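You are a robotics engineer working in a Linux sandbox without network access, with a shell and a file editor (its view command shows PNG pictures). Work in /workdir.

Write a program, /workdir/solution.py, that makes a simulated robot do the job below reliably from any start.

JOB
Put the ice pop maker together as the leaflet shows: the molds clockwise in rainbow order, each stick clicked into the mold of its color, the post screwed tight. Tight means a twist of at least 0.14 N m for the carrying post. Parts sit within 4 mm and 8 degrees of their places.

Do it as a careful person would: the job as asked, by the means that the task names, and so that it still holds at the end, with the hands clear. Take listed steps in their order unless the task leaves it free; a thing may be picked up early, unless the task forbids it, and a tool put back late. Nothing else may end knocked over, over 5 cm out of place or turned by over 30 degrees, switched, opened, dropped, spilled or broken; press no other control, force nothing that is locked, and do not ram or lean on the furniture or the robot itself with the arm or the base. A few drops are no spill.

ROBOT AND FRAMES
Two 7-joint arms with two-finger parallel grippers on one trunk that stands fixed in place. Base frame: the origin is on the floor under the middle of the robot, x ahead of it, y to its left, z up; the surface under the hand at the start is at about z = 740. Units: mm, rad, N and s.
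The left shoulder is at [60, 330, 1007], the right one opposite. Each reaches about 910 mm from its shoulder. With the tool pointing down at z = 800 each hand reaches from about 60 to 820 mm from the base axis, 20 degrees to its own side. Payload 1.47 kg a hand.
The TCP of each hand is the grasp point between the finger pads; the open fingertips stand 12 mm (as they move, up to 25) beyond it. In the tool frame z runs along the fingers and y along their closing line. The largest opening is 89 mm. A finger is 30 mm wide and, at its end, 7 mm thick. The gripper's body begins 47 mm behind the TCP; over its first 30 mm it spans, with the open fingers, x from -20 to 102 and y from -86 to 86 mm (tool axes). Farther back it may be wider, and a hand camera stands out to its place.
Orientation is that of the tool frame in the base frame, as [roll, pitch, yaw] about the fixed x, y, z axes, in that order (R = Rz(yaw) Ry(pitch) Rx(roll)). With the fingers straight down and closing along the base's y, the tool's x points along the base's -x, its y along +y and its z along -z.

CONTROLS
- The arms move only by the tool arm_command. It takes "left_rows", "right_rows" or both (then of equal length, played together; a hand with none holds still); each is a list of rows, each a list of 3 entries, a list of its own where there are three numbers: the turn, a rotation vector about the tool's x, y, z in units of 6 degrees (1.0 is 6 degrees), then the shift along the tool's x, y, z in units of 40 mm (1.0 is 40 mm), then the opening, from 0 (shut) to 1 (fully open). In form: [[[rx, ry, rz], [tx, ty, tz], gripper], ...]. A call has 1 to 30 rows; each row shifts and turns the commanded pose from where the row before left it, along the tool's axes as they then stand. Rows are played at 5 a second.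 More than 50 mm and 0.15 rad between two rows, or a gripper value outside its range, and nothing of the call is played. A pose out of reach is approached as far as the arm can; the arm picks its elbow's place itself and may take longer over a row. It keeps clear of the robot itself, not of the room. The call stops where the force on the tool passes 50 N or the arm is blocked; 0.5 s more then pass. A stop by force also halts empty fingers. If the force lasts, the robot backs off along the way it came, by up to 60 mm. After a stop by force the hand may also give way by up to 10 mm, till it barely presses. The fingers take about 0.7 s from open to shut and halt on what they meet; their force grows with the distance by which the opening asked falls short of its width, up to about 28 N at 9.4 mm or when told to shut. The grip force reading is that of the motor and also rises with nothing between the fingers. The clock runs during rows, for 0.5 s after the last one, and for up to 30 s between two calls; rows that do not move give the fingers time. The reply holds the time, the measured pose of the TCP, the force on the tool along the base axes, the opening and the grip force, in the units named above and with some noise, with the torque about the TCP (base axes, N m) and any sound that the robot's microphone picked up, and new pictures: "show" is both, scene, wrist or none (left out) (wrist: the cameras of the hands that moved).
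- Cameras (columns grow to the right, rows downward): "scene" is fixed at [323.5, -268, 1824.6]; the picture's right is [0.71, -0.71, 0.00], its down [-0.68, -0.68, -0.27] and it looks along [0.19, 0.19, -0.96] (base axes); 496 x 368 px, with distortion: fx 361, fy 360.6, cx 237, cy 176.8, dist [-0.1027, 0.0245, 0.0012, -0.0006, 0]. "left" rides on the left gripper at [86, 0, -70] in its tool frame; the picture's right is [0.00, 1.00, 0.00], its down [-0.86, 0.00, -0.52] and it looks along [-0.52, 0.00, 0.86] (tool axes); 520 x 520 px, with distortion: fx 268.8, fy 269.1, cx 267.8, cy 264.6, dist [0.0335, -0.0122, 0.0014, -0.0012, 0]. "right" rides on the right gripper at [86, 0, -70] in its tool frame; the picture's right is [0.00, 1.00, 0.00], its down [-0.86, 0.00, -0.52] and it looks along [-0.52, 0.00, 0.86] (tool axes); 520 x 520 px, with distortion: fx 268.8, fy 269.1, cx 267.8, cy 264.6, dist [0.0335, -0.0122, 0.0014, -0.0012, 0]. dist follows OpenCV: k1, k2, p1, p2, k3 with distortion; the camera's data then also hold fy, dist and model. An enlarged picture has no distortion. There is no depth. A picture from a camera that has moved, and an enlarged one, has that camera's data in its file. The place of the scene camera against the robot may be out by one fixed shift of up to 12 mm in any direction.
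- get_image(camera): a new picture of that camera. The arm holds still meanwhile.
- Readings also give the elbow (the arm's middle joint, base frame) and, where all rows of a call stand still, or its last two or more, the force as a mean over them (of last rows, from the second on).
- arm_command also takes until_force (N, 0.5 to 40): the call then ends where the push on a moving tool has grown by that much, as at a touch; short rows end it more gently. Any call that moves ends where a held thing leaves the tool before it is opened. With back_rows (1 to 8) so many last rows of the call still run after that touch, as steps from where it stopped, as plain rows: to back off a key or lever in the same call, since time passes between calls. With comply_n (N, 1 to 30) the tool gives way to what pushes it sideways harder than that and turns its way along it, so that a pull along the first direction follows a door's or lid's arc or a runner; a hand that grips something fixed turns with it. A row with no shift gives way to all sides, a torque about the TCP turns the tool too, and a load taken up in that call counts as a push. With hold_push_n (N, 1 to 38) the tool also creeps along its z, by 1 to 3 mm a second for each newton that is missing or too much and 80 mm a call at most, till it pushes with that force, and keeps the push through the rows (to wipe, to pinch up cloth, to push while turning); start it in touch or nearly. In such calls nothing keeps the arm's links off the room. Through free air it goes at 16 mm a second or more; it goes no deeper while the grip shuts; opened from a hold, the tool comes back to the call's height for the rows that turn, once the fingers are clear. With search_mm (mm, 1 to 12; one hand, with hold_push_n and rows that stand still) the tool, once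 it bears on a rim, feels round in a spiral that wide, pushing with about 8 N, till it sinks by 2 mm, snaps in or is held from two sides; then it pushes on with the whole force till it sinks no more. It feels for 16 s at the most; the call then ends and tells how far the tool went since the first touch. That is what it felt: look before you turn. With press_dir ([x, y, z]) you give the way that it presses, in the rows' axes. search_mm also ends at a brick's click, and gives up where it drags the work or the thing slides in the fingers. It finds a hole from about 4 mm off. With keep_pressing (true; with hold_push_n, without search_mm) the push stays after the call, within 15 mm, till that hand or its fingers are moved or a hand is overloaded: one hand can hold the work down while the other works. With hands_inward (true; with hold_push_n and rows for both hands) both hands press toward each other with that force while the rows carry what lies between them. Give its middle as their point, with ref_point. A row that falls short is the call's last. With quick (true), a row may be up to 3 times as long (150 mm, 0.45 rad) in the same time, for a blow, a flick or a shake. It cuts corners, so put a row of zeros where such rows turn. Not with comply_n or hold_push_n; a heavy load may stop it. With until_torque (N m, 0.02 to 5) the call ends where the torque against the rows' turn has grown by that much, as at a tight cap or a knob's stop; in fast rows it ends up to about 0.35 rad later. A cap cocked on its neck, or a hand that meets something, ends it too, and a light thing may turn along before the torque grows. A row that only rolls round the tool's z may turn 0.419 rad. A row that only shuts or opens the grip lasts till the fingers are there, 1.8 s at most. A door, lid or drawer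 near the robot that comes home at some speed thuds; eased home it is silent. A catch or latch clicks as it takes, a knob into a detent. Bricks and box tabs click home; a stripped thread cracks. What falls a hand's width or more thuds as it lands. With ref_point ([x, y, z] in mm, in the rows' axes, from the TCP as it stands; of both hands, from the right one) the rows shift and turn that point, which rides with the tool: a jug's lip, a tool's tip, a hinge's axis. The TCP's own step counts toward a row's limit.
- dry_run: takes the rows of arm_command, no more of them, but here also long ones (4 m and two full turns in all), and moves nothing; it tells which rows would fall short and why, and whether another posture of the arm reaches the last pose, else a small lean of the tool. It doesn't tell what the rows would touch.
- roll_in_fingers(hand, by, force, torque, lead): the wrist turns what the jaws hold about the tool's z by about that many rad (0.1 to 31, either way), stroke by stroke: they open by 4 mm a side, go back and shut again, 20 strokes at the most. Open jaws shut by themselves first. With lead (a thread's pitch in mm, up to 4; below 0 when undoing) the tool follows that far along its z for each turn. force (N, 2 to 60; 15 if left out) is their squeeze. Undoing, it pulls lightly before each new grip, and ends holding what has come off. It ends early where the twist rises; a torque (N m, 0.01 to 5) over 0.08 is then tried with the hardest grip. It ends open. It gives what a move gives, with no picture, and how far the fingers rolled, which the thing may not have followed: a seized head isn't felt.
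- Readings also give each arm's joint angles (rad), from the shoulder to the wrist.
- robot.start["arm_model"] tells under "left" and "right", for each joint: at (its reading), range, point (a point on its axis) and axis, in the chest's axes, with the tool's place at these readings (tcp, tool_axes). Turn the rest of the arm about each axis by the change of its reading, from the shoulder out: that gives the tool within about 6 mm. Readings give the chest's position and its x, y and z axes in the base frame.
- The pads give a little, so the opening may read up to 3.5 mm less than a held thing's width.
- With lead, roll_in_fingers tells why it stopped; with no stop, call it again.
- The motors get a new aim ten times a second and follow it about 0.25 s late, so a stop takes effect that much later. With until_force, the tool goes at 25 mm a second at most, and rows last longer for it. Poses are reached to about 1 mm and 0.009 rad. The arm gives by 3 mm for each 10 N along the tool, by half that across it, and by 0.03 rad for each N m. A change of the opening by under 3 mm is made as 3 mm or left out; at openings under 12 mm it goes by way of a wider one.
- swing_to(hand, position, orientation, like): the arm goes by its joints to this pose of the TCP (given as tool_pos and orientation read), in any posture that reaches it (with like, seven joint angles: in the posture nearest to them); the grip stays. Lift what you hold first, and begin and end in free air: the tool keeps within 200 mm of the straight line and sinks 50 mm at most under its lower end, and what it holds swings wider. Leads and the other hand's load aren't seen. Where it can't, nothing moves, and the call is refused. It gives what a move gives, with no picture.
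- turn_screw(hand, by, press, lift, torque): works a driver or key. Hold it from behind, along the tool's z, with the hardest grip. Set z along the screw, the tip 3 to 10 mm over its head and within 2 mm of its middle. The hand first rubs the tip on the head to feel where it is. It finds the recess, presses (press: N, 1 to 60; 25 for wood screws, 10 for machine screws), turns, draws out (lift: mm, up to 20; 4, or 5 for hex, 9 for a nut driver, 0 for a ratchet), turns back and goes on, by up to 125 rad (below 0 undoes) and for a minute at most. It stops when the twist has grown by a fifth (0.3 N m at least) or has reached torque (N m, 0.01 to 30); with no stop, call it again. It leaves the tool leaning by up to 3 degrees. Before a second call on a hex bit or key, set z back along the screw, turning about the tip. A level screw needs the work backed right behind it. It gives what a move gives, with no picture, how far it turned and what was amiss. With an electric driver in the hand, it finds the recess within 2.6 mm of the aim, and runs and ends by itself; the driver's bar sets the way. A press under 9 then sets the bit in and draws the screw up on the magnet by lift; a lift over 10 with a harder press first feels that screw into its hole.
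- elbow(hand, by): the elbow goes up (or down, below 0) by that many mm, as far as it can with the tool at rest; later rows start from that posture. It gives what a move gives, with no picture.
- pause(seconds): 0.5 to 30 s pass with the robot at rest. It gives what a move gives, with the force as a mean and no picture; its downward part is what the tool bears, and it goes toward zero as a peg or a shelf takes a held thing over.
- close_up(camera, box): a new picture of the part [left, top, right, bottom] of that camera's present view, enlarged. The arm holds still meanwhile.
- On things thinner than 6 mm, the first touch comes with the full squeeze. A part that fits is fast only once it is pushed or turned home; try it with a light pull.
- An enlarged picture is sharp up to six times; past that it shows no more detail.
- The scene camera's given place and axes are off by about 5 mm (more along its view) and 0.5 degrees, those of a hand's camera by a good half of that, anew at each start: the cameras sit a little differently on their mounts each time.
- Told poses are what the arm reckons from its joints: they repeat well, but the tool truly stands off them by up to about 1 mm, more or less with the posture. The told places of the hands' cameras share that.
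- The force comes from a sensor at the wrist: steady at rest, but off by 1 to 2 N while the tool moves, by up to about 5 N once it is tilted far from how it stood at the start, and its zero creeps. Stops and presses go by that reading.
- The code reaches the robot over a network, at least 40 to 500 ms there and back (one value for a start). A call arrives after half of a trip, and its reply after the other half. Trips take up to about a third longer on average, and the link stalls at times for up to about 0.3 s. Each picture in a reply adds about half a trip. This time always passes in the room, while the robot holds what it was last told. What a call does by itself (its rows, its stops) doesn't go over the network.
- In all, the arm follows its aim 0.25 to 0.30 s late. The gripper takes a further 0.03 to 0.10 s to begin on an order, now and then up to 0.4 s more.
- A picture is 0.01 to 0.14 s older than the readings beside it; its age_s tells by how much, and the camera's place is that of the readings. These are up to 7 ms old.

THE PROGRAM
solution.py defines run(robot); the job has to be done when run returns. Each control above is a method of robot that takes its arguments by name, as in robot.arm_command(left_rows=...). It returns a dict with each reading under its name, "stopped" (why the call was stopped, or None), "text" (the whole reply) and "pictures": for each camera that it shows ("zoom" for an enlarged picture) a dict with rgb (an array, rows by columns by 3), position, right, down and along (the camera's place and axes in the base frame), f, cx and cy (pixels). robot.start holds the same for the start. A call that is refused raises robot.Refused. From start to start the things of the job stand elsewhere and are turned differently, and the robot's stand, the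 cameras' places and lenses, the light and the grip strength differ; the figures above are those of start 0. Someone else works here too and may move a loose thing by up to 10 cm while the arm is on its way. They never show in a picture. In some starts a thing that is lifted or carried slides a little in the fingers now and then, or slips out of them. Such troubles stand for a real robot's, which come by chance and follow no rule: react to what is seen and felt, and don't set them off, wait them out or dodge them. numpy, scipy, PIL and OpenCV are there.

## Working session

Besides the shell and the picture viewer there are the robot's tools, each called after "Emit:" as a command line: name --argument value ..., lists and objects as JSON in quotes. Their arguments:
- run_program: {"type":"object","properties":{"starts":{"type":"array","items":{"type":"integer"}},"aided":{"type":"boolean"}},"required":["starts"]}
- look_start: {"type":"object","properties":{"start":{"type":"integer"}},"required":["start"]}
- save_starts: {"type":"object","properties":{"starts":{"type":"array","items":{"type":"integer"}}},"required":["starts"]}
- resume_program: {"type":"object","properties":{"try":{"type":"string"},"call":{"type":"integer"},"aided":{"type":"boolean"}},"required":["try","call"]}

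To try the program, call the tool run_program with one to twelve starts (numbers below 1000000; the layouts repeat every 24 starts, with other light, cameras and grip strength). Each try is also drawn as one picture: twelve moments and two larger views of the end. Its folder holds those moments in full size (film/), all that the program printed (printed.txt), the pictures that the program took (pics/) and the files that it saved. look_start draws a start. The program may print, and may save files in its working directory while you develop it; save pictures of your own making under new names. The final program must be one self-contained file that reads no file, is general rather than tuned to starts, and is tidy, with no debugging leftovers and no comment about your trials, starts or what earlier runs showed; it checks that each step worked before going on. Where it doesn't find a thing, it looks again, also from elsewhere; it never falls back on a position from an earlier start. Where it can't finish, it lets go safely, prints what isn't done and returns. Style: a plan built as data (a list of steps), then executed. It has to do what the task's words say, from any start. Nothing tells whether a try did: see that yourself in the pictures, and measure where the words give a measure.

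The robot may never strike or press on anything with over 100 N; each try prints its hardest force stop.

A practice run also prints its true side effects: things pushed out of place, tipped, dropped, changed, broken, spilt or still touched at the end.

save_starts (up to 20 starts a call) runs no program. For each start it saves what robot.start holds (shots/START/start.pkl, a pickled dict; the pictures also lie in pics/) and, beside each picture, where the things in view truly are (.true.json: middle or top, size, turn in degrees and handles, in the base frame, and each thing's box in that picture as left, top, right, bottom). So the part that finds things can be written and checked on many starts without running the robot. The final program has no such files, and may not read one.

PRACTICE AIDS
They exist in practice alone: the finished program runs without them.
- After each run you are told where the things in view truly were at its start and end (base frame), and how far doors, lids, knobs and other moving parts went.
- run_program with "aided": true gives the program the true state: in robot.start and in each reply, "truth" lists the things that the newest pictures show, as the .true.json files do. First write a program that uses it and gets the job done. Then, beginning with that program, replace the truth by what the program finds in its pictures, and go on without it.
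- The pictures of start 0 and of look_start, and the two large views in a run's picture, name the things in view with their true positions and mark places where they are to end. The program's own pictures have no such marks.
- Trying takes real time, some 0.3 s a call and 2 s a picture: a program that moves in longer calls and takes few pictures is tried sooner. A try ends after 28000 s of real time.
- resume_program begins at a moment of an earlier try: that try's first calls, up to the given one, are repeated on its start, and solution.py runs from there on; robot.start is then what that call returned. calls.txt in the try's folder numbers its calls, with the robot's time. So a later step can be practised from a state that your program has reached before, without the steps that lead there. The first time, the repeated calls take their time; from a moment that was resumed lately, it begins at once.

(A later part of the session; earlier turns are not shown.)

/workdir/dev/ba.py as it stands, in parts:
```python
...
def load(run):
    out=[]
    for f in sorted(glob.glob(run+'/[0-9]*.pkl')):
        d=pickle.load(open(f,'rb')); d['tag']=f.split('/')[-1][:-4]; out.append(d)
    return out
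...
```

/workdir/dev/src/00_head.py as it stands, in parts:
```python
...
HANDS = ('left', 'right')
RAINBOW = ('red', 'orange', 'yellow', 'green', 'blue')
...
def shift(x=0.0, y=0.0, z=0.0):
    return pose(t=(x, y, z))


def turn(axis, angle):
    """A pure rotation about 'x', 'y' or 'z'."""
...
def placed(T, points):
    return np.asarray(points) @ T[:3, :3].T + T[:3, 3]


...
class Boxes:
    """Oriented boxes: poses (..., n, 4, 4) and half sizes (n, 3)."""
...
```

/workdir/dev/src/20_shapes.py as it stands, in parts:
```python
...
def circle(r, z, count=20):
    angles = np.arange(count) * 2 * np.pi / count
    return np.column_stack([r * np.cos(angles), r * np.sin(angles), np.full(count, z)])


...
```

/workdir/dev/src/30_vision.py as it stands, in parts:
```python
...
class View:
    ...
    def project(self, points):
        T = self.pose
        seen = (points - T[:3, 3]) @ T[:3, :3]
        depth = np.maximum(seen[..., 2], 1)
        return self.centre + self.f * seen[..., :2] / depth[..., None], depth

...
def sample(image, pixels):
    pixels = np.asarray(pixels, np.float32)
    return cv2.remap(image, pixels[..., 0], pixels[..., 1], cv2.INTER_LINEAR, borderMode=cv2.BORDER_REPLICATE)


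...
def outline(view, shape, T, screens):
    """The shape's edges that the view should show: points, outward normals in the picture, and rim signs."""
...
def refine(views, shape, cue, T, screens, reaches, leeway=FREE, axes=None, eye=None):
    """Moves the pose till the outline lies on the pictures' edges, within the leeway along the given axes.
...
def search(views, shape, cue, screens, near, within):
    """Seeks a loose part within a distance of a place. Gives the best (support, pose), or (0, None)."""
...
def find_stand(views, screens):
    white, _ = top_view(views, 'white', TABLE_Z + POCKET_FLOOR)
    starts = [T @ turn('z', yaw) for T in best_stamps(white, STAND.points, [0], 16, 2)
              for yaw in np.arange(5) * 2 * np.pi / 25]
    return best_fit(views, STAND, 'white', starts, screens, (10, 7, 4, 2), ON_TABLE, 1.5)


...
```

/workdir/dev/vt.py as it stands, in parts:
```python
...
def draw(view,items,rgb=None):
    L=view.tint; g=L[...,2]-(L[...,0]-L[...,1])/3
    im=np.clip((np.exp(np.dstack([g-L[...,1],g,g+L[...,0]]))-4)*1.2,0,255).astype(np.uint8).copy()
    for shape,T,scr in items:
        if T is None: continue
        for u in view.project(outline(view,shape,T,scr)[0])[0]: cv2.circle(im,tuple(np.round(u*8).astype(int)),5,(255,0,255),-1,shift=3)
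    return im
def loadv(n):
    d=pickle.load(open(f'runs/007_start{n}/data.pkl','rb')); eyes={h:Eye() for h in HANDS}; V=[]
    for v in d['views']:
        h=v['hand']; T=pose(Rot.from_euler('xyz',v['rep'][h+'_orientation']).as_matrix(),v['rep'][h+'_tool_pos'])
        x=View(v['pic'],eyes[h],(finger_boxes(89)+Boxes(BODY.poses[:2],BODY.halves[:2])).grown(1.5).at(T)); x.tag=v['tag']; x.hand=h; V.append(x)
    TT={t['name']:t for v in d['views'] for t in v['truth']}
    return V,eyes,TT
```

```bash
cd /workdir && cat dev/src/30_vision.py; cat dev/vt.py dev/t1.py dev/collect.py
```

```text
# ---------------------------------------------------------------- seeing

TINTS = {'red': (8, 24, 0.6), 'orange': (61, 13, 0.72), 'yellow': (85, 11, 0.62),
         'green': (126, 24, 0.42), 'blue': (216, 24, 0.4)}
WOOD_TINT = np.array([0.19, 0.31, -0.25])


def step_up(x, width):
    return np.clip(0.5 + x / width, 0, 1)


class Eye:
    """What is known of one hand camera: how it sits on its mount, and what white looks like to it."""

    def __init__(self):
        self.mount = np.eye(4)
        self.white = None


class View:
    """One picture without distortion, with the robot's own parts that may be in the way."""

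    def __init__(self, picture, eye, blind):
        self.eye, self.blind = eye, blind
        self.f, self.centre = picture['f'], np.array([picture['cx'], picture['cy']])
        self.told = frame(picture['along'], picture['right'], picture['position'])
        rgb = np.asarray(picture['rgb'])
        if 'dist' in picture:
            K = np.array([[self.f, 0, self.centre[0]], [0, picture['fy'], self.centre[1]], [0, 0, 1]])
            ideal = np.array([K[0], [0, self.f, self.centre[1]], K[2]])
            grid = cv2.initUndistortRectifyMap(K, np.array(picture['dist']), None, ideal, rgb.shape[1::-1], cv2.CV_32FC1)
            rgb = cv2.remap(rgb, *grid, cv2.INTER_LINEAR, borderMode=cv2.BORDER_REPLICATE)
        self.size = np.array(rgb.shape[1::-1])
        logs = np.log(cv2.GaussianBlur(rgb.astype(np.float32), (0, 0), 0.9) + 4)
        self.tint = np.dstack([logs[..., 0] - logs[..., 1], logs[..., 1] - logs[..., 2], logs.mean(2)])
        self.cues = {}
        if eye.white is None:
            eye.white = self.wood() - WOOD_TINT

    def wood(self):
        """The middle tint of all that is about as brown as wood."""
        tints = self.tint[::4, ::4].reshape(-1, 3)
        return np.median(tints[(np.abs(tints[:, :2] - (0.25, 0.42)) < (0.15, 0.22)).all(1)], axis=0)

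    @property
    def pose(self):
        return self.told @ self.eye.mount

    def project(self, points):
        T = self.pose
        seen = (points - T[:3, 3]) @ T[:3, :3]
        depth = np.maximum(seen[..., 2], 1)
        return self.centre + self.f * seen[..., :2] / depth[..., None], depth

    def ground(self, pixels, z):
        """Where the rays through the pixels meet the level z."""
        T = self.pose
        rays = np.insert((np.asarray(pixels) - self.centre) / self.f, 2, 1, axis=-1) @ T[:3, :3].T
        return T[:3, 3] + rays * ((z - T[2, 3]) / np.minimum(rays[..., 2:], -0.05))

    def shows(self, points, screens=Boxes()):
        pixels, depth = self.project(points)
        inside = (pixels > 2).all(1) & (pixels < self.size - 3).all(1) & (depth > 20)
        return inside & ~(self.blind + screens).hide(self.pose[:3, 3], points)

    def cue(self, name):
        """How much each pixel looks like the named colour or stuff, from 0 to 1."""
        if name not in self.cues:
            u, v, light = np.moveaxis(self.tint - self.eye.white.astype(np.float32), 2, 0)
            strength = np.hypot(u, v)
            if name in TINTS:
                hue, spread, least = TINTS[name]
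                off = np.abs((np.degrees(np.arctan2(v, u)) - hue + 180) % 360 - 180)
                if name == 'orange':
                    least = least - 0.2 * np.clip(light + 0.5, -0.6, 0.4)
                like = step_up(spread - off, 6) * step_up(strength - least, 0.2)
            elif name == 'wood':
                like = step_up(u + v - 0.28, 0.15) * step_up(0.8 - strength, 0.1) * step_up(0.15 - np.abs(u - 0.55 * v), 0.1)
            elif name == 'board':
                like = step_up(-0.07 - u - v, 0.08) * step_up(0.38 - strength, 0.1) * step_up(0.2 - np.abs(u - v), 0.1)
            elif name == 'white':
                like = step_up(0.17 - strength, 0.12) * step_up(u + v + 0.08, 0.08) * step_up(light + 0.7, 0.3)
            else:
                like = step_up(0.2 - strength, 0.2) * step_up(-0.62 - light, 0.6)
            self.cues[name] = like.astype(np.float32)
        return self.cues[name]


def sample(image, pixels):
    pixels = np.asarray(pixels, np.float32)
    return cv2.remap(image, pixels[..., 0], pixels[..., 1], cv2.INTER_LINEAR, borderMode=cv2.BORDER_REPLICATE)


def hull_of(pixels):
    return cv2.convexHull(pixels.astype(np.float32), returnPoints=False)[:, 0]


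def outline(view, shape, T, screens):
    """The shape's edges that the view should show: points, outward normals in the picture, and rim signs."""
    eye = view.pose[:3, 3]
    facing = T[:3, 2] @ unit(eye - T[:3, 3]) > 0.3
    hulls, rows = [], []
    for body, sign in [(solid, 0) for solid in shape.solids] + list(shape.rims if facing else ()):
        points = placed(T, body)
        pixels, depth = view.project(points)
        order = hull_of(pixels)
        points, pixels = points[order], pixels[order]
        sides = np.roll(pixels, -1, 0) - pixels
        lengths = np.linalg.norm(sides, axis=1) + 1e-6
        normals = sides[:, ::-1] * (1, -1) / lengths[:, None]
        ends = np.cumsum(lengths)
        along = np.arange(0, ends[-1], max(3.0, shape.span / 50 * view.f / depth.mean(), ends[-1] / 300))
        k = np.minimum(np.searchsorted(ends, along, 'right'), len(ends) - 1)
        share = (1 - (ends[k] - along) / lengths[k])[:, None]
        rows.append((points[k] + share * (np.roll(points, -1, 0) - points)[k], normals[k], np.full(len(k), sign)))
        if not sign:
            hulls.append((normals, (normals * pixels).sum(1)))
    points, normals, signs = (np.concatenate(column) for column in zip(*rows))
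    keep = view.shows(points, screens + shape.screens.at(T))
    beyond = view.project(points)[0] + 2 * normals
    for sides, offsets in hulls:
        keep &= (signs != 0) | (beyond @ sides.T > offsets).any(1)
    return points[keep], normals[keep], signs[keep]


def edges(view, shape, cue, T, screens, reach):
    """Seeks the real edges within `reach` mm of the outline.

    Gives the outline's points, the way in which each may be off, by how much, and how clear the edge is."""
    points, normals, signs = outline(view, shape, T, screens)
    if not len(points):
        return points, points, signs, signs
    pixels, depth = view.project(points)
    scale = view.f / depth
    radius = max(2.0, min(reach * scale.mean(), 60.0))
    steps = np.arange(-np.ceil(radius) - 3, np.ceil(radius) + 3.5)
    grid = pixels[:, None] + normals[:, None] * steps[:, None]
    like, tint = sample(view.cue(cue), grid), sample(view.tint, grid)
    slope = np.linalg.norm((tint[:, 4:-2] - tint[:, 2:-4]) * (1, 1, 0.7), axis=2)
    drop = (like[:, :-6] + like[:, 1:-5] - like[:, 5:-1] - like[:, 6:]) / 2
    shade = signs[:, None] * (tint[:, 2:-4, 2] - tint[:, 4:-2, 2])
    clear = np.where(signs[:, None] == 0, np.maximum(drop, 0) * slope / (slope + 0.1),
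                     np.maximum(shade, 0) / (np.abs(shade) + 0.07))
    peak = clear * np.sqrt(np.where(signs[:, None] == 0, slope, np.abs(shade)))
    steps, rows = steps[3:-3], np.arange(len(points))
    k = np.clip((peak * np.exp(-0.5 * (steps / radius) ** 2)).argmax(1), 1, len(steps) - 2)
    a, b, c = peak[rows, k - 1], peak[rows, k], peak[rows, k + 1]
    off = steps[k] + np.clip(0.5 * (a - c) / np.minimum(a - 2 * b + c, -1e-6), -1, 1)
    ways = np.column_stack([normals, -((pixels - view.centre) * normals).sum(1) / view.f]) @ view.pose[:3, :3].T
    return points, ways, off / scale, np.minimum(clear[rows, k] / 0.4, 1)


def motion(delta):
    return pose(Rot.from_rotvec(delta[3:]).as_matrix(), delta[:3])


def leverage(points, ways, F):
    """How a small shift and turn in the axes of F moves the points along their ways."""
    return np.hstack([ways @ F[:3, :3], np.cross(points - F[:3, 3], ways) @ F[:3, :3]])


FREE = (20, 20, 20, 0.6, 0.6, 0.6)
ON_TABLE = (30, 30, 1.0, 0.002, 0.002, 0.5)


def refine(views, shape, cue, T, screens, reaches, leeway=FREE, axes=None, eye=None):
    """Moves the pose till the outline lies on the pictures' edges, within the leeway along the given axes.

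    With an eye, the camera's place on its mount is adjusted too."""
    F = T if axes is None else axes
    stiffness = 3 / np.square(np.r_[leeway, (4, 4, 4, 0.008, 0.008, 0.008) if eye else ()])
    state, start = np.zeros(len(stiffness)), T
    if eye:
        state[6:] = np.r_[eye.mount[:3, 3], Rot.from_matrix(eye.mount[:3, :3]).as_rotvec()]
    for reach in reaches:
        rows = []
        for view in views:
            points, ways, off, clear = edges(view, shape, cue, T, screens, reach)
            J = leverage(points, ways, pose(F[:3, :3], F[:3, 3] + F[:3, :3] @ state[:3]))
            rows.append((np.hstack([J, -leverage(points, ways, view.pose)]) if eye else J, off, clear))
        J, off, clear = (np.concatenate(column) for column in zip(*rows))
        step = np.zeros(len(state))
        for _ in range(4):
            weights = clear / (1 + ((off - J @ step) / max(0.4, reach / 4)) ** 2)
            step = np.linalg.solve(J.T * weights @ J + np.diag(stiffness), J.T @ (weights * off) - stiffness * state)
        state += step
        T = F @ motion(state[:6]) @ inv(F) @ start
        if eye:
            eye.mount = motion(state[6:])
    return T


def support(views, shape, cue, T, screens, slack=1.0):
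    """The share of the outline that lies on real edges; a thing that is mostly hidden gets less."""
    hits = total = 0
    for view in views:
        _, _, off, clear = edges(view, shape, cue, T, screens, 2 * slack)
        pixel = view.project(T[:3, 3])[1] / view.f
        hits += (clear * np.exp(-0.5 * (off / np.hypot(slack, 0.6 * pixel)) ** 2)).sum()
        total += len(off)
    return hits / (total + 12)


def silhouette(view, shape, T, corner, zoom, size):
    mask = np.zeros((size, size), np.uint8)
    for solid in shape.solids:
        pixels = (view.project(placed(T, solid))[0] - corner) * zoom
        cv2.fillConvexPoly(mask, np.round(pixels[hull_of(pixels)] * 8).astype(np.int32), 1, shift=3)
    return mask


def resting(shape, turned, floor):
    """The pose over the origin with this turn in which the shape just touches the floor."""
    return shift(z=floor - placed(turned, shape.points)[:, 2].min()) @ turned


def guesses(view, shape, cue, blob, screens, count):
    """The resting poses that best cover a blob of the picture, as (overlap, pose)."""
    rows, columns = np.nonzero(blob)
    middle = np.array([columns.mean(), rows.mean()])
    size, spot = 64, view.ground(middle, TABLE_Z + 25)
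    zoom = size / (1.5 * shape.span * view.f / view.project(spot)[1])
    corner = middle - size / 2 / zoom
    cells = np.stack(np.meshgrid(np.arange(size), np.arange(size)), 2)
    wanted = sample(blob * view.cue(cue), corner + cells / zoom)
    known = view.shows(view.ground(corner + cells.reshape(-1, 2) / zoom, TABLE_Z + 25), screens).reshape(size, size)
    found = []
    for rest in shape.rests:
        upright = rest[2, 2] > 0.6 and shape is STICK
        for yaw in np.arange(0, 2 * np.pi, np.pi / 12)[:12 if abs(rest[2, 2]) > 0.99 else None]:
            T = resting(shape, turn('z', yaw) @ rest, TABLE_Z + (11 if upright else 4.5))
            T[:3, 3] = view.ground(middle, T[2, 3])
            moments = cv2.moments(silhouette(view, shape, T, corner, zoom, size), True)
            seen = corner + np.array([moments['m10'], moments['m01']]) / max(moments['m00'], 1) / zoom
            T[:3, 3] = view.ground(2 * middle - seen, T[2, 3])
            mask = silhouette(view, shape, T, corner, zoom, size)
            found.append(((mask * wanted).sum() / (np.maximum(mask * known, wanted).sum() + 1), T))
    return sorted(found, key=lambda guess: -guess[0])[:count]


def blobs(view, cue, shape, screens, near, within):
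    """Patches of the cue's colour that have about the shape's size."""
    mask = (view.cue(cue) > 0.5).astype(np.uint8)
    rows, columns = np.nonzero(mask[::2, ::2])
    if len(rows):
        hidden = view.blind.hide(view.pose[:3, 3], view.ground(np.column_stack([columns, rows]) * 2, TABLE_Z))
        for dy, dx in itertools.product((0, 1), (0, 1)):
            mask[np.minimum(2 * rows[hidden] + dy, len(mask) - 1), np.minimum(2 * columns[hidden] + dx, mask.shape[1] - 1)] = 0
    pixel = view.project(view.ground(view.size / 2, TABLE_Z + 20))[1] / view.f
    kernel = np.ones((2 * int(1.5 / pixel) + 3,) * 2, np.uint8)
    for sieve in (cv2.morphologyEx(mask, cv2.MORPH_OPEN, np.ones((3, 3), np.uint8)),):
        count, labels, stats, middles = cv2.connectedComponentsWithStats(sieve)
        for k in range(1, count):
            spot = view.ground(middles[k], TABLE_Z + 20)
            area = stats[k, cv2.CC_STAT_AREA] * (view.project(spot)[1] / view.f) ** 2
            if 450 < area < 12000 and np.linalg.norm((spot - near)[:2]) < within and view.shows(spot[None], screens)[0]:
                yield labels == k


def search(views, shape, cue, screens, near, within):
    """Seeks a loose part within a distance of a place. Gives the best (support, pose), or (0, None)."""
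    seeds = [guess for view in views for blob in blobs(view, cue, shape, screens, near, within)
             for guess in guesses(view, shape, cue, blob, screens, 4)]
    best, tried = (0.0, None), []
    for overlap, T in sorted(seeds, key=lambda seed: -seed[0]):
        if len(tried) == 10 or overlap < 0.3:
            break
        if any(gap < 8 and angle < 0.2 for gap, angle in (apart(T, other) for other in tried)):
            continue
        tried.append(T)
        T = refine(views, shape, cue, T, screens, (10, 7, 5, 3, 2))
        if TABLE_Z - 6 < placed(T, shape.points)[:, 2].min() < TABLE_Z + 75:
            best = max(best, (support(views, shape, cue, T, screens), T), key=lambda found: found[0])
    return best


CELL = 4.0
MAP_X, MAP_Y = np.arange(200, 1100, CELL), np.arange(-800, 800, CELL)
MAP = np.stack(np.meshgrid(MAP_X, MAP_Y, indexing='ij'), 2)


def top_view(views, cue, z, screens=Boxes()):
    """A map of the cue at level z, as a mean over the views, and where any of them sees."""
    points = np.insert(MAP, 2, z, axis=2)
    total, seen = np.zeros((2,) + MAP.shape[:2], np.float32)
    for view in views:
        shown = view.shows(points.reshape(-1, 3), screens).reshape(seen.shape)
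        total += shown * sample(view.cue(cue), view.project(points)[0])
        seen += shown
    return total / np.maximum(seen, 1), seen > 0


def stamp(outline_points, yaw, margin):
    """A template of a flat convex outline: +1 inside and -1 in a margin round it, each part scaled to one."""
    reach = int((np.linalg.norm(outline_points[:, :2], axis=1).max() + margin) / CELL) + 1
    inside = np.zeros((2 * reach + 1,) * 2, np.uint8)
    cells = placed(turn('z', yaw), outline_points)[:, 1::-1] / CELL + reach
    cv2.fillConvexPoly(inside, np.round(cells[hull_of(cells)] * 8).astype(np.int32), 1, shift=3)
    rim = (cv2.distanceTransform(1 - inside, cv2.DIST_L2, 3) <= margin / CELL) & (inside == 0)
    return (inside / inside.sum() - rim / rim.sum()).astype(np.float32)


def best_stamps(cue_map, outline_points, yaws, margin, count):
    """The places and yaws at which a flat outline matches a map best, as poses on the table."""
    scores = np.stack([cv2.filter2D(cue_map, -1, stamp(outline_points, yaw, margin), borderType=cv2.BORDER_CONSTANT)
                       for yaw in yaws])
    best, found = scores.max(0), []
    for _ in range(count):
        i, j = np.unravel_index(best.argmax(), best.shape)
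        found.append(shift(*MAP[i, j], TABLE_Z) @ turn('z', yaws[scores[:, i, j].argmax()]))
        best[np.linalg.norm(MAP - MAP[i, j], axis=2) < 50] = -1
    return found


def best_fit(views, shape, cue, starts, screens, reaches, leeway=FREE, slack=1.0):
    """Refines each of the poses and gives the best (support, pose)."""
    poses = [refine(views, shape, cue, T, screens, reaches, leeway) for T in starts]
    return max(((support(views, shape, cue, T, screens, slack), T) for T in poses), key=lambda found: found[0])


def find_stand(views, screens):
    white, _ = top_view(views, 'white', TABLE_Z + POCKET_FLOOR)
    starts = [T @ turn('z', yaw) for T in best_stamps(white, STAND.points, [0], 16, 2)
              for yaw in np.arange(5) * 2 * np.pi / 25]
    return best_fit(views, STAND, 'white', starts, screens, (10, 7, 4, 2), ON_TABLE, 1.5)


def find_boards(views, screens):
    """Gives the (support, pose) of the rack and of the plain board."""
    blue, _ = top_view(views, 'board', TABLE_Z + 9)
    spots = best_stamps(blue, BOARD.points, np.arange(0, np.pi, np.pi / 30), 20, 1)
    blue[np.abs(placed(inv(spots[0]), np.insert(MAP, 2, 0, axis=2))[..., :2] / (150, 130)).max(2) < 1] = 0
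    spots += best_stamps(blue, BOARD.points, np.arange(0, np.pi, np.pi / 30), 20, 1)
    fits = [[best_fit(views, shape, 'board', [T @ turn('z', yaw) for yaw in (0, 0.12, -0.12, np.pi / 2)], screens,
                      (16, 12, 8, 5, 3, 2), ON_TABLE) for shape in (RACK, BOARD)] for T in spots]
    k = int(fits[1][0][0] + fits[0][1][0] > fits[0][0][0] + fits[1][1][0])
    return fits[k][0], fits[1 - k][1]


def find_post(views, screens, near, within):
    dark, _ = top_view(views, 'dark', TABLE_Z + 18)
    dark[np.linalg.norm(MAP - near[:2], axis=2) > within + 75] = 0
    spots = best_stamps(dark, rounded(9, 72, 4, 0), np.arange(0, np.pi, np.pi / 24), 12, 4)
    starts = [T @ shift(z=18) @ turn('x', tilt) for T in spots for tilt in (1.5, -1.5)]
    return best_fit(views, POST, 'dark', starts, screens, (14, 10, 7, 4, 2))
import pickle,sys,time,glob
for f in sorted(glob.glob('dev/src/[0-3]*.py')): exec(compile(open(f).read(),f,'exec'))
np.set_printoptions(precision=1,suppress=True,linewidth=170)
def draw(view,items,rgb=None):
    L=view.tint; g=L[...,2]-(L[...,0]-L[...,1])/3
    im=np.clip((np.exp(np.dstack([g-L[...,1],g,g+L[...,0]]))-4)*1.2,0,255).astype(np.uint8).copy()
    for shape,T,scr in items:
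        if T is None: continue
        for u in view.project(outline(view,shape,T,scr)[0])[0]: cv2.circle(im,tuple(np.round(u*8).astype(int)),5,(255,0,255),-1,shift=3)
    return im
def loadv(n):
    d=pickle.load(open(f'runs/007_start{n}/data.pkl','rb')); eyes={h:Eye() for h in HANDS}; V=[]
    for v in d['views']:
        h=v['hand']; T=pose(Rot.from_euler('xyz',v['rep'][h+'_orientation']).as_matrix(),v['rep'][h+'_tool_pos'])
        x=View(v['pic'],eyes[h],(finger_boxes(89)+Boxes(BODY.poses[:2],BODY.halves[:2])).grown(1.5).at(T)); x.tag=v['tag']; x.hand=h; V.append(x)
    TT={t['name']:t for v in d['views'] for t in v['truth']}
    return V,eyes,TT
exec(open('dev/vt.py').read())
ims=[]
for n in range(2,10):
    V,eyes,TT=loadv(n); t0=time.time()
    s,S=find_stand(V[:1],Boxes()); print('== start',n,'stand %.2f'%s,S[:3,3]-TT['ice pop stand']['centre']+[0,0,17],'%.1f'%((np.degrees(yaw_of(S))-TT['ice pop stand']['yaw']+36)%72-36),end=' | ')
    for h in HANDS:
        W=[v for v in V if v.hand==h and v.tag=='stand']
        eyes[h].white=np.mean([np.median(sample(v.tint,v.project(placed(S,circle(30,8)))[0][None])[0],0) for v in W],0)
        for v in V: v.cues={}
        S=refine(W,STAND,'white',S,Boxes(),(8,6,4,3,2,1.5),ON_TABLE,eye=eyes[h])
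        print(h,'%.2f'%support(W,STAND,'white',S,Boxes()),S[:3,3]-TT['ice pop stand']['centre']+[0,0,17],eyes[h].mount[:3,3],end=' ')
    W=[v for v in V if v.tag!='stand']
    (s1,RK),(s2,BD)=find_boards(W,Boxes()); print('\n rack %.2f board %.2f'%(s1,s2),RK[:2,3]-TT['stick board']['centre'][:2],BD[:2,3]-TT['mold board']['centre'][:2],'t %.1f'%(time.time()-t0),end=' ')
    scr=RACK.boxes.at(RK); items=[(RACK,RK,Boxes()),(BOARD,BD,Boxes()),(STAND,S,Boxes())]
    s,T=find_post([v for v in W if v.hand=='left'],scr,S[:3,3],900); print('post %.2f'%s,T[:3,3]-TT['carrying post']['centre']); items.append((POST,T,scr))
    for shape,nm,h in ((MOLD,'mold','left'),(STICK,'stick','right')):
        for c in RAINBOW:
            s,T=search([v for v in W if v.hand==h],shape,c,scr,S[:3,3],900); t=TT[c+' '+nm]; items.append((shape,T,scr))
            print(' ',c[0]+nm[0],'%.2f'%s,*(() if T is None else ('%.1f'%np.linalg.norm(T[:3,3]-t['centre']),'%.0f'%(np.degrees(np.arccos(T[2,2]))-t['tilt']))),end=';')
    print(' t %.1f'%(time.time()-t0))
    ims.append(np.vstack([draw([v for v in W if v.hand==h][-2],items) for h in HANDS]))
cv2.imwrite('v/a.png',np.hstack(ims[3:7]))
print([t for t in TT.values() if 'leaf' in t['name']])
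import pickle
def run(robot):
    S = robot.start
    ch = {h: Chain(S, h) for h in HANDS}
    last = {h: np.array(S[h + '_joint angles']) for h in HANDS}
    out = dict(start={k: v for k, v in S.items() if k != 'pictures'}, views=[])
    def go(h, T):
        q, ok = ch[h].inverse(T)
        if not ok[0]: print('no ik', h, T[:3, 3]); return None
        r = robot.swing_to(hand=h, position=T[:3, 3].tolist(), orientation=Rot.from_matrix(T[:3, :3]).as_euler('xyz').tolist(), like=q[0].tolist())
        if r['stopped']: print(r['stopped'])
        last[h] = np.array(r[h + '_joint angles'])
        return r
    def shot(h, T, tag, P=None, size=0):
        r = go(h, T)
        if r is None: return
        if P is None: g = robot.get_image(camera=h); pic = g['pictures'][h]
        else:
            c = placed(inv(T @ CAMERA), P); u, v, w = 264 + 269 * c[0] / c[2], 264 + 269 * c[1] / c[2], size / 2 * 269 / c[2]
            g = robot.close_up(camera=h, box=[int(np.clip(x, 0, 520)) for x in (u - w, v - w, u + w, v + w)]); pic = g['pictures']['zoom']
        out['views'].append(dict(hand=h, tag=tag, pic=pic, rep={k: v for k, v in r.items() if k not in ('pictures', 'text', 'truth')}, truth=g.get('truth')))
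    def over(h, x, y, z):
        d = np.array([x, y, 0]) - ch[h].shoulder * [1, 1, 0]
        return frame(-UP, np.cross(d, UP), (x, y, z)) @ inv(CAMERA) if False else frame(-UP, np.cross(UP, d) * -1, (x, y, z)) @ inv(CAMERA)
    park = {h: shift(380, s * 310, 1050) @ turn('z', s * 1.57) @ DOWN for h, s in zip(HANDS, (1, -1))}
    TT = {t['name']: t for t in S['truth']}
    go('right', park['right'])
    shot('left', over('left', 540, 40, 1160), 'first')
    c = np.array(TT['ice pop stand']['centre'], float)
    for h, s in zip(HANDS, (1, -1)):
        base = np.arctan2(*(c - ch[h].shoulder)[1::-1])
        for yaw in (0.7, 2.0, 3.3, 4.9)[::1]:
            for tilt, off in ((0.25, 0), (0.5, 0), (0.65, 0)):
                d = (turn('z', base) @ turn('y', -tilt))[:3, :3] @ -UP
                Tc = frame(d, turn('z', base + s * yaw)[:3, 1], c - 290 * d) @ turn('x', 0.2)
                T = Tc @ inv(CAMERA)
                if ch[h].inverse(T)[1][0] and T[2, 3] > 915: shot(h, T, 'stand', c, 230); break
            else: print('no stand view', h, yaw)
        cx, cy = c[0] + 50, c[1] + s * 260
        for x, y in ((cx + 80, cy - s * 90), (cx + 90, cy + s * 80), (cx - 110, cy)):
            shot(h, over(h, x, y, 1090), 'survey')
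        go(h, park[h])
    pickle.dump(out, open('data.pkl', 'wb'))
```

View /workdir/start0/pics/000_scene.png

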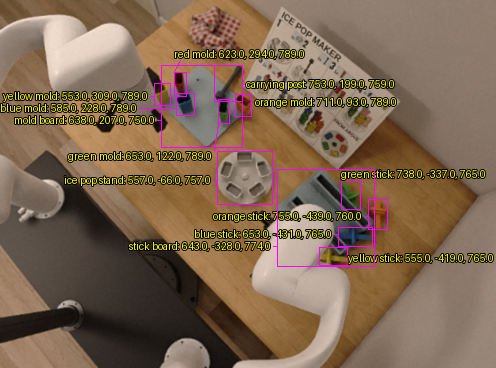

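```bash
cd /workdir && ls runs runs/007_start3 runs/007_start3/pics | head -60; cat dev/sheet.py; python3 -c "
import json;d=json.load(open('shots/3/pics/000_scene.true.json'));print(json.dumps(d)[:3000])"
```

```text
runs:
003_start0
004_start0
005_start3
006_start16
007_start0
007_start1
007_start10
007_start11
007_start2
007_start3
007_start4
007_start5
007_start6
007_start7
007_start8
007_start9

runs/007_start3:
calls.txt
data.pkl
film
film.png
pics
printed.txt
solution.py

runs/007_start3/pics:
000_left.json
000_left.png
000_right.json
000_right.png
000_scene.json
000_scene.png
004_left.json
004_left.png
006_zoom.json
006_zoom.png
009_zoom.json
009_zoom.png
012_zoom.json
012_zoom.png
014_left.json
014_left.png
017_left.json
017_left.png
021_zoom.json
021_zoom.png
023_zoom.json
023_zoom.png
026_zoom.json
026_zoom.png
028_right.json
028_right.png
031_right.json
031_right.png
import sys
from PIL import Image, ImageDraw
def sheet(files, out, cols=4, size=520, rot=0):
    rows=(len(files)+cols-1)//cols
    W=Image.new('RGB',(size*cols,size*rows))
    for i,f in enumerate(files):
        im=Image.open(f).convert('RGB')
        if rot: im=im.rotate(rot)
        k=size/max(im.size); im=im.resize((int(im.width*k),int(im.height*k)),Image.LANCZOS)
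        ImageDraw.Draw(im).text((3,3),f.split('/')[-1],fill=(255,255,0))
        W.paste(im,((i%cols)*size,(i//cols)*size))
    W.save(out)
if __name__=='__main__':
    sheet(sys.argv[5:],sys.argv[1],int(sys.argv[2]),int(sys.argv[3]),int(sys.argv[4]))
{"time_s": 0.0, "things": [{"name": "ice pop stand", "centre": [506.0, 5.0, 757.0], "size": [174.0, 174.0, 34.0], "yaw": 87.0, "tilt": 0, "foot_top_z": [740.0, 774.0], "box": [195, 148, 248, 202]}, {"name": "red mold", "centre": [442.0, 187.0, 752.0], "size": [46.0, 28.0, 80.0], "yaw": -81.0, "tilt": 88, "foot_top_z": [737.0, 768.0], "box": [184, 226, 209, 245]}, {"name": "orange mold", "centre": [676.0, 141.0, 789.0], "size": [46.0, 28.0, 80.0], "yaw": 114.0, "tilt": 0, "foot_top_z": [749.0, 829.0], "box": [138, 152, 149, 175]}, {"name": "yellow mold", "centre": [503.0, 333.0, 789.0], "size": [46.0, 28.0, 80.0], "yaw": 168.0, "tilt": 0, "foot_top_z": [749.0, 829.0], "box": [130, 240, 145, 260]}, {"name": "green mold", "centre": [622.0, 192.0, 789.0], "size": [46.0, 28.0, 80.0], "yaw": -77.0, "tilt": 0, "foot_top_z": [749.0, 829.0], "box": [137, 176, 155, 199]}, {"name": "blue mold", "centre": [674.0, 316.0, 789.0], "size": [46.0, 28.0, 80.0], "yaw": 25.0, "tilt": 0, "foot_top_z": [749.0, 829.0], "box": [92, 197, 116, 214]}, {"name": "red stick", "centre": [483.0, -332.0, 766.0], "size": [51.0, 33.0, 99.0], "yaw": -152.0, "tilt": 90, "foot_top_z": [749.0, 782.0], "box": [289, 99, 306, 118]}, {"name": "orange stick", "centre": [572.0, -343.0, 765.0], "size": [51.0, 33.0, 99.0], "yaw": 174.0, "tilt": 90, "foot_top_z": [749.0, 782.0], "box": [267, 79, 280, 96]}, {"name": "yellow stick", "centre": [479.0, -211.0, 757.0], "size": [51.0, 33.0, 99.0], "yaw": -57.0, "tilt": 90, "foot_top_z": [740.0, 773.0], "box": [258, 122, 290, 140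]}, {"name": "green stick", "centre": [620.0, -204.0, 801.0], "size": [51.0, 33.0, 99.0], "yaw": -99.0, "tilt": 10, "foot_top_z": [750.0, 853.0], "box": [231, 89, 248, 106]}, {"name": "blue stick", "centre": [691.0, -313.0, 763.0], "size": [51.0, 33.0, 99.0], "yaw": 159.0, "tilt": 93, "foot_top_z": [738.0, 788.0], "box": [232, 63, 260, 78]}, {"name": "carrying post", "centre": [549.0, 175.0, 760.0], "size": [32.0, 32.0, 148.0], "yaw": 178.0, "tilt": 85, "foot_top_z": [734.0, 785.0]}, {"name": "stick board", "centre": [587.0, -260.0, 774.0], "size": [240.0, 200.0, 69.0], "yaw": -99.0, "tilt": 0, "foot_top_z": [740.0, 809.0], "box": [212, 61, 305, 144]}, {"name": "mold board", "centre": [588.0, 257.0, 750.0], "size": [240.0, 200.0, 21.0], "yaw": -90.0, "tilt": 0, "foot_top_z": [740.0, 761.0], "box": [92, 172, 163, 266]}]}
```

View /workdir/v/a.png

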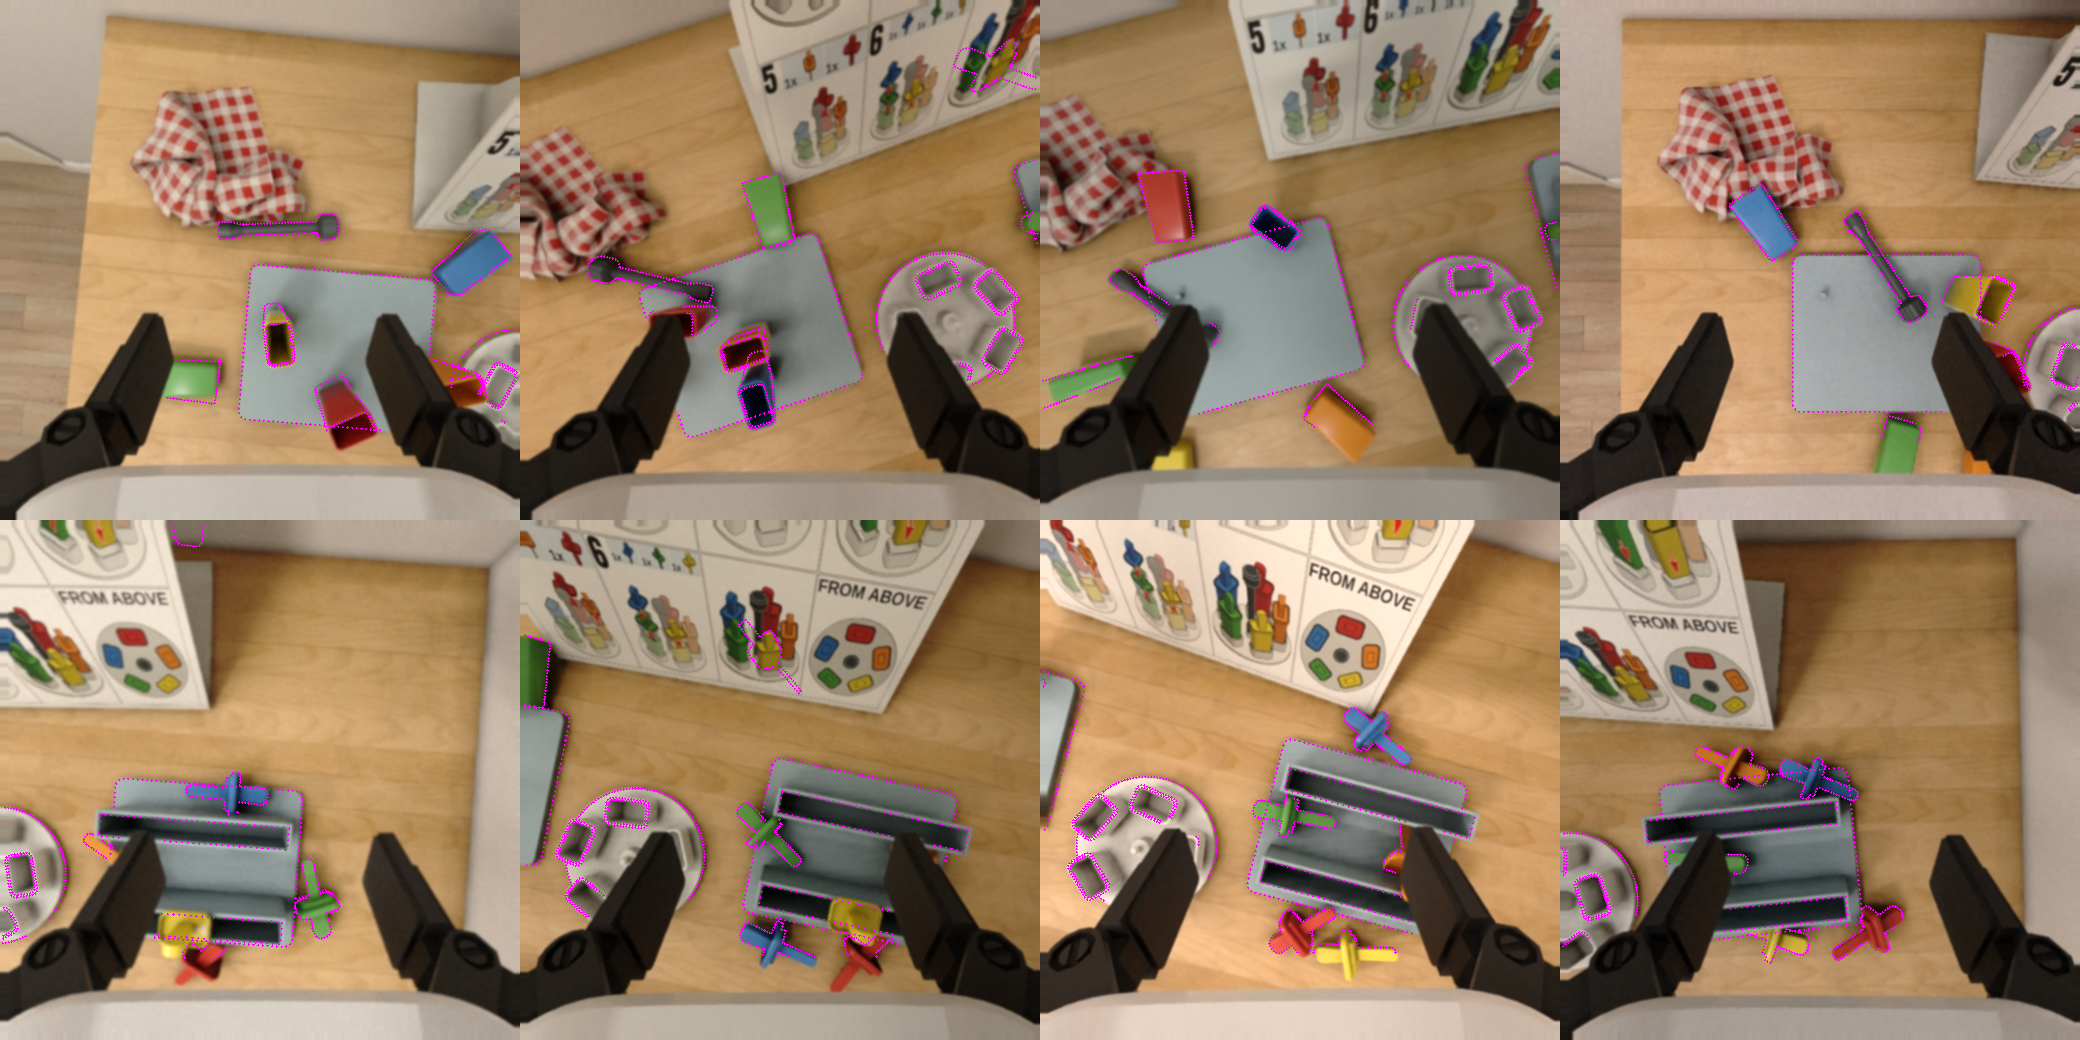

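```bash
cd /workdir && cat >> dev/vt.py <<'EOF'
def crop(view,shape,T,scr=Boxes(),size=260,span=None,extra=()):
    c,d=view.project(T[:3,3]); w=(span or shape.span*1.35)*view.f/d; z=size/w
    im=draw(view,[]); M=np.array([[z,0,size/2-z*c[0]],[0,z,size/2-z*c[1]]]); im=cv2.warpAffine(im,M,(size,size),flags=cv2.INTER_CUBIC)
    for sh,TT_,col in ((shape,T,(255,0,255)),)+tuple(extra):
        for u in view.project(outline(view,sh,TT_,scr)[0])[0]: cv2.circle(im,tuple(np.round(((u-c)*z+size/2)*8).astype(int)),7,col,-1,shift=3)
    return im
def label(im,s): cv2.putText(im,s,(3,14),0,0.45,(0,0,0),3); cv2.putText(im,s,(3,14),0,0.45,(255,255,255),1); return im
def grid(ims,cols,out):
    while len(ims)%cols: ims.append(ims[0]*0)
    cv2.imwrite(out,np.vstack([np.hstack(ims[i:i+cols]) for i in range(0,len(ims),cols)]))
def calibrated(n):
    V,eyes,TT=loadv(n); s,S=find_stand(V[:1],Boxes())
    for h in HANDS:
        W=[v for v in V if v.hand==h and v.tag=='stand']
        eyes[h].white=np.mean([np.median(sample(v.tint,v.project(placed(S,circle(30,8)))[0][None])[0],0) for v in W],0)
        for v in V: v.cues={}
        S=refine(W,STAND,'white',S,Boxes(),(8,6,4,3,2,1.5),ON_TABLE,eye=eyes[h])
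    return V,eyes,TT,S
def true_pose(t): return shift(*t['centre'])@turn('z',np.radians(t['yaw']))@turn('x',np.radians(t['tilt']))
EOF
cat > dev/t2.py <<'EOF'
exec(open('dev/vt.py').read())
ims=[]
for n in (2,5,9):
    V,eyes,TT,S=calibrated(n); W=[v for v in V if v.tag!='stand' and v.hand=='left']
    for c in RAINBOW:
        s,T=search(W,MOLD,c,Boxes(),S[:3,3],900); t=TT[c+' mold']
        if T is None: continue
        e=np.linalg.norm(T[:3,3]-t['centre']); print(n,c,'%.2f'%s,T[:3,3]-t['centre'],'tilt %.0f/%d'%(np.degrees(np.arccos(T[2,2])),t['tilt']))
        if e>3 and len(ims)<24: ims+=[label(crop(v,MOLD,T),f'{n} {c} {e:.0f}') for v in W[:4]]
grid(ims,8,'v/a.png')
EOF
python3 dev/t2.py
```

```text
2 red 0.54 [ 1.5 -2.4 -1.2] tilt 4/0
2 orange 0.62 [-0.9 -2.4 -3.3] tilt 1/0
2 yellow 0.74 [0.4 0.7 0.1] tilt 92/88
2 green 0.53 [-2.9 -1.1 -1.6] tilt 6/0
2 blue 0.58 [ 1.2 -0.4 12.6] tilt 83/88
5 red 0.48 [ 1.9  0.7 -1.3] tilt 4/0
5 orange 0.50 [-5.  -3.  -2.4] tilt 6/0
5 yellow 0.52 [ 4.5  1.3 -3.6] tilt 9/0
5 green 0.49 [-1.1 -1.5  3.4] tilt 95/88
5 blue 0.61 [ 0.2 -2.4  0. ] tilt 93/88
9 red 0.65 [-0.8  1.8  1.2] tilt 81/88
9 orange 0.50 [ 3.3  2.1 -0.9] tilt 6/0
9 yellow 0.26 [  26.3 -616.1   16.4] tilt 82/88
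9 green 0.55 [-2.2 -1.7 -2.6] tilt 4/0
9 blue 0.64 [-0.4  0.   2. ] tilt 95/88
```

View /workdir/v/a.png

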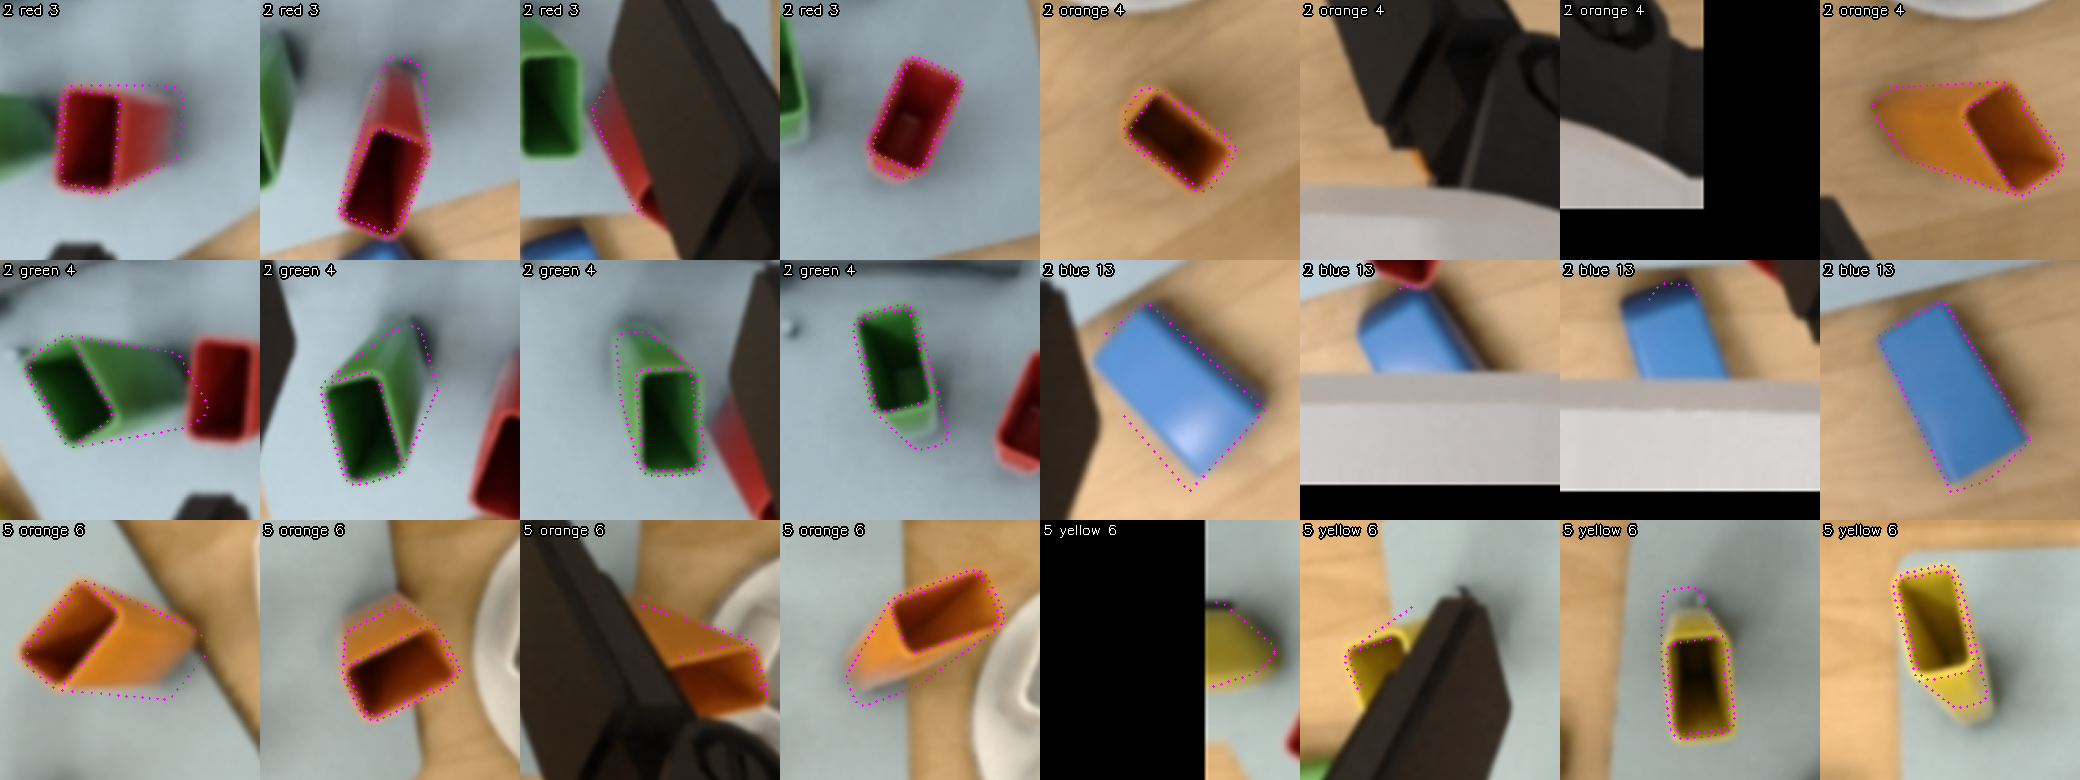

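```bash
cd /workdir && cat > dev/t3.py <<'EOF'
exec(open('dev/vt.py').read())
import json
ims=[]
for n in (3,5,6,8):
    V,eyes,TT,S=calibrated(n); t=[t for t in TT.values() if 'leaf' in t['name']]; print(t)
    t=t[0]; L=shift(t['centre'][0],t['centre'][1],740)@turn('z',np.radians(t['yaw']+90))@shift(-96.5)
    for v in [v for v in V if v.tag!='stand'][:1]+[v for v in V if v.tag!='stand' and v.hand=='right'][:1]:
        im=draw(v,[])
        for pts,col in (([(0,-210,0),(0,210,0),(193,210,0),(193,-210,0)],(255,0,0)),([(0,-210,0),(0,210,0),(134,210,265),(134,-210,265)],(255,0,255))):
            P=placed(L,np.array(pts,float)); 
            for a,b in zip(P,np.roll(P,-1,0)):
                for u in v.project(np.linspace(a,b,60))[0]: cv2.circle(im,tuple(np.round(np.clip(u,-999,999)*8).astype(int)),7,col,-1,shift=3)
        ims.append(im)
grid(ims,4,'v/a.png')
S=pickle.load(open('shots/3/start.pkl','rb')); print(np.array(S['arm_model']['left']['range']).round(2).tolist())
EOF
python3 dev/t3.py
```

```text
[{'name': 'ice pop leaflet', 'centre': [847.0, 0.0, 873.0], 'size': [420.0, 193.0, 265.0], 'yaw': -94.0, 'tilt': 0, 'foot_top_z': [740.0, 1005.0]}]
[{'name': 'ice pop leaflet', 'centre': [968.0, 20.0, 873.0], 'size': [420.0, 193.0, 265.0], 'yaw': -87.0, 'tilt': 0, 'foot_top_z': [740.0, 1005.0]}]
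[{'name': 'ice pop leaflet', 'centre': [860.0, -94.0, 873.0], 'size': [420.0, 193.0, 265.0], 'yaw': -88.0, 'tilt': 0, 'foot_top_z': [740.0, 1005.0]}]
[{'name': 'ice pop leaflet', 'centre': [963.0, -75.0, 873.0], 'size': [420.0, 193.0, 265.0], 'yaw': -95.0, 'tilt': 0, 'foot_top_z': [740.0, 1005.0]}]
[[-3.05, 3.05], [-2.02, 2.06], [-3.05, 3.05], [-0.05, 3.16], [-3.05, 3.05], [-1.66, 3.11], [-3.05, 3.05]]
```

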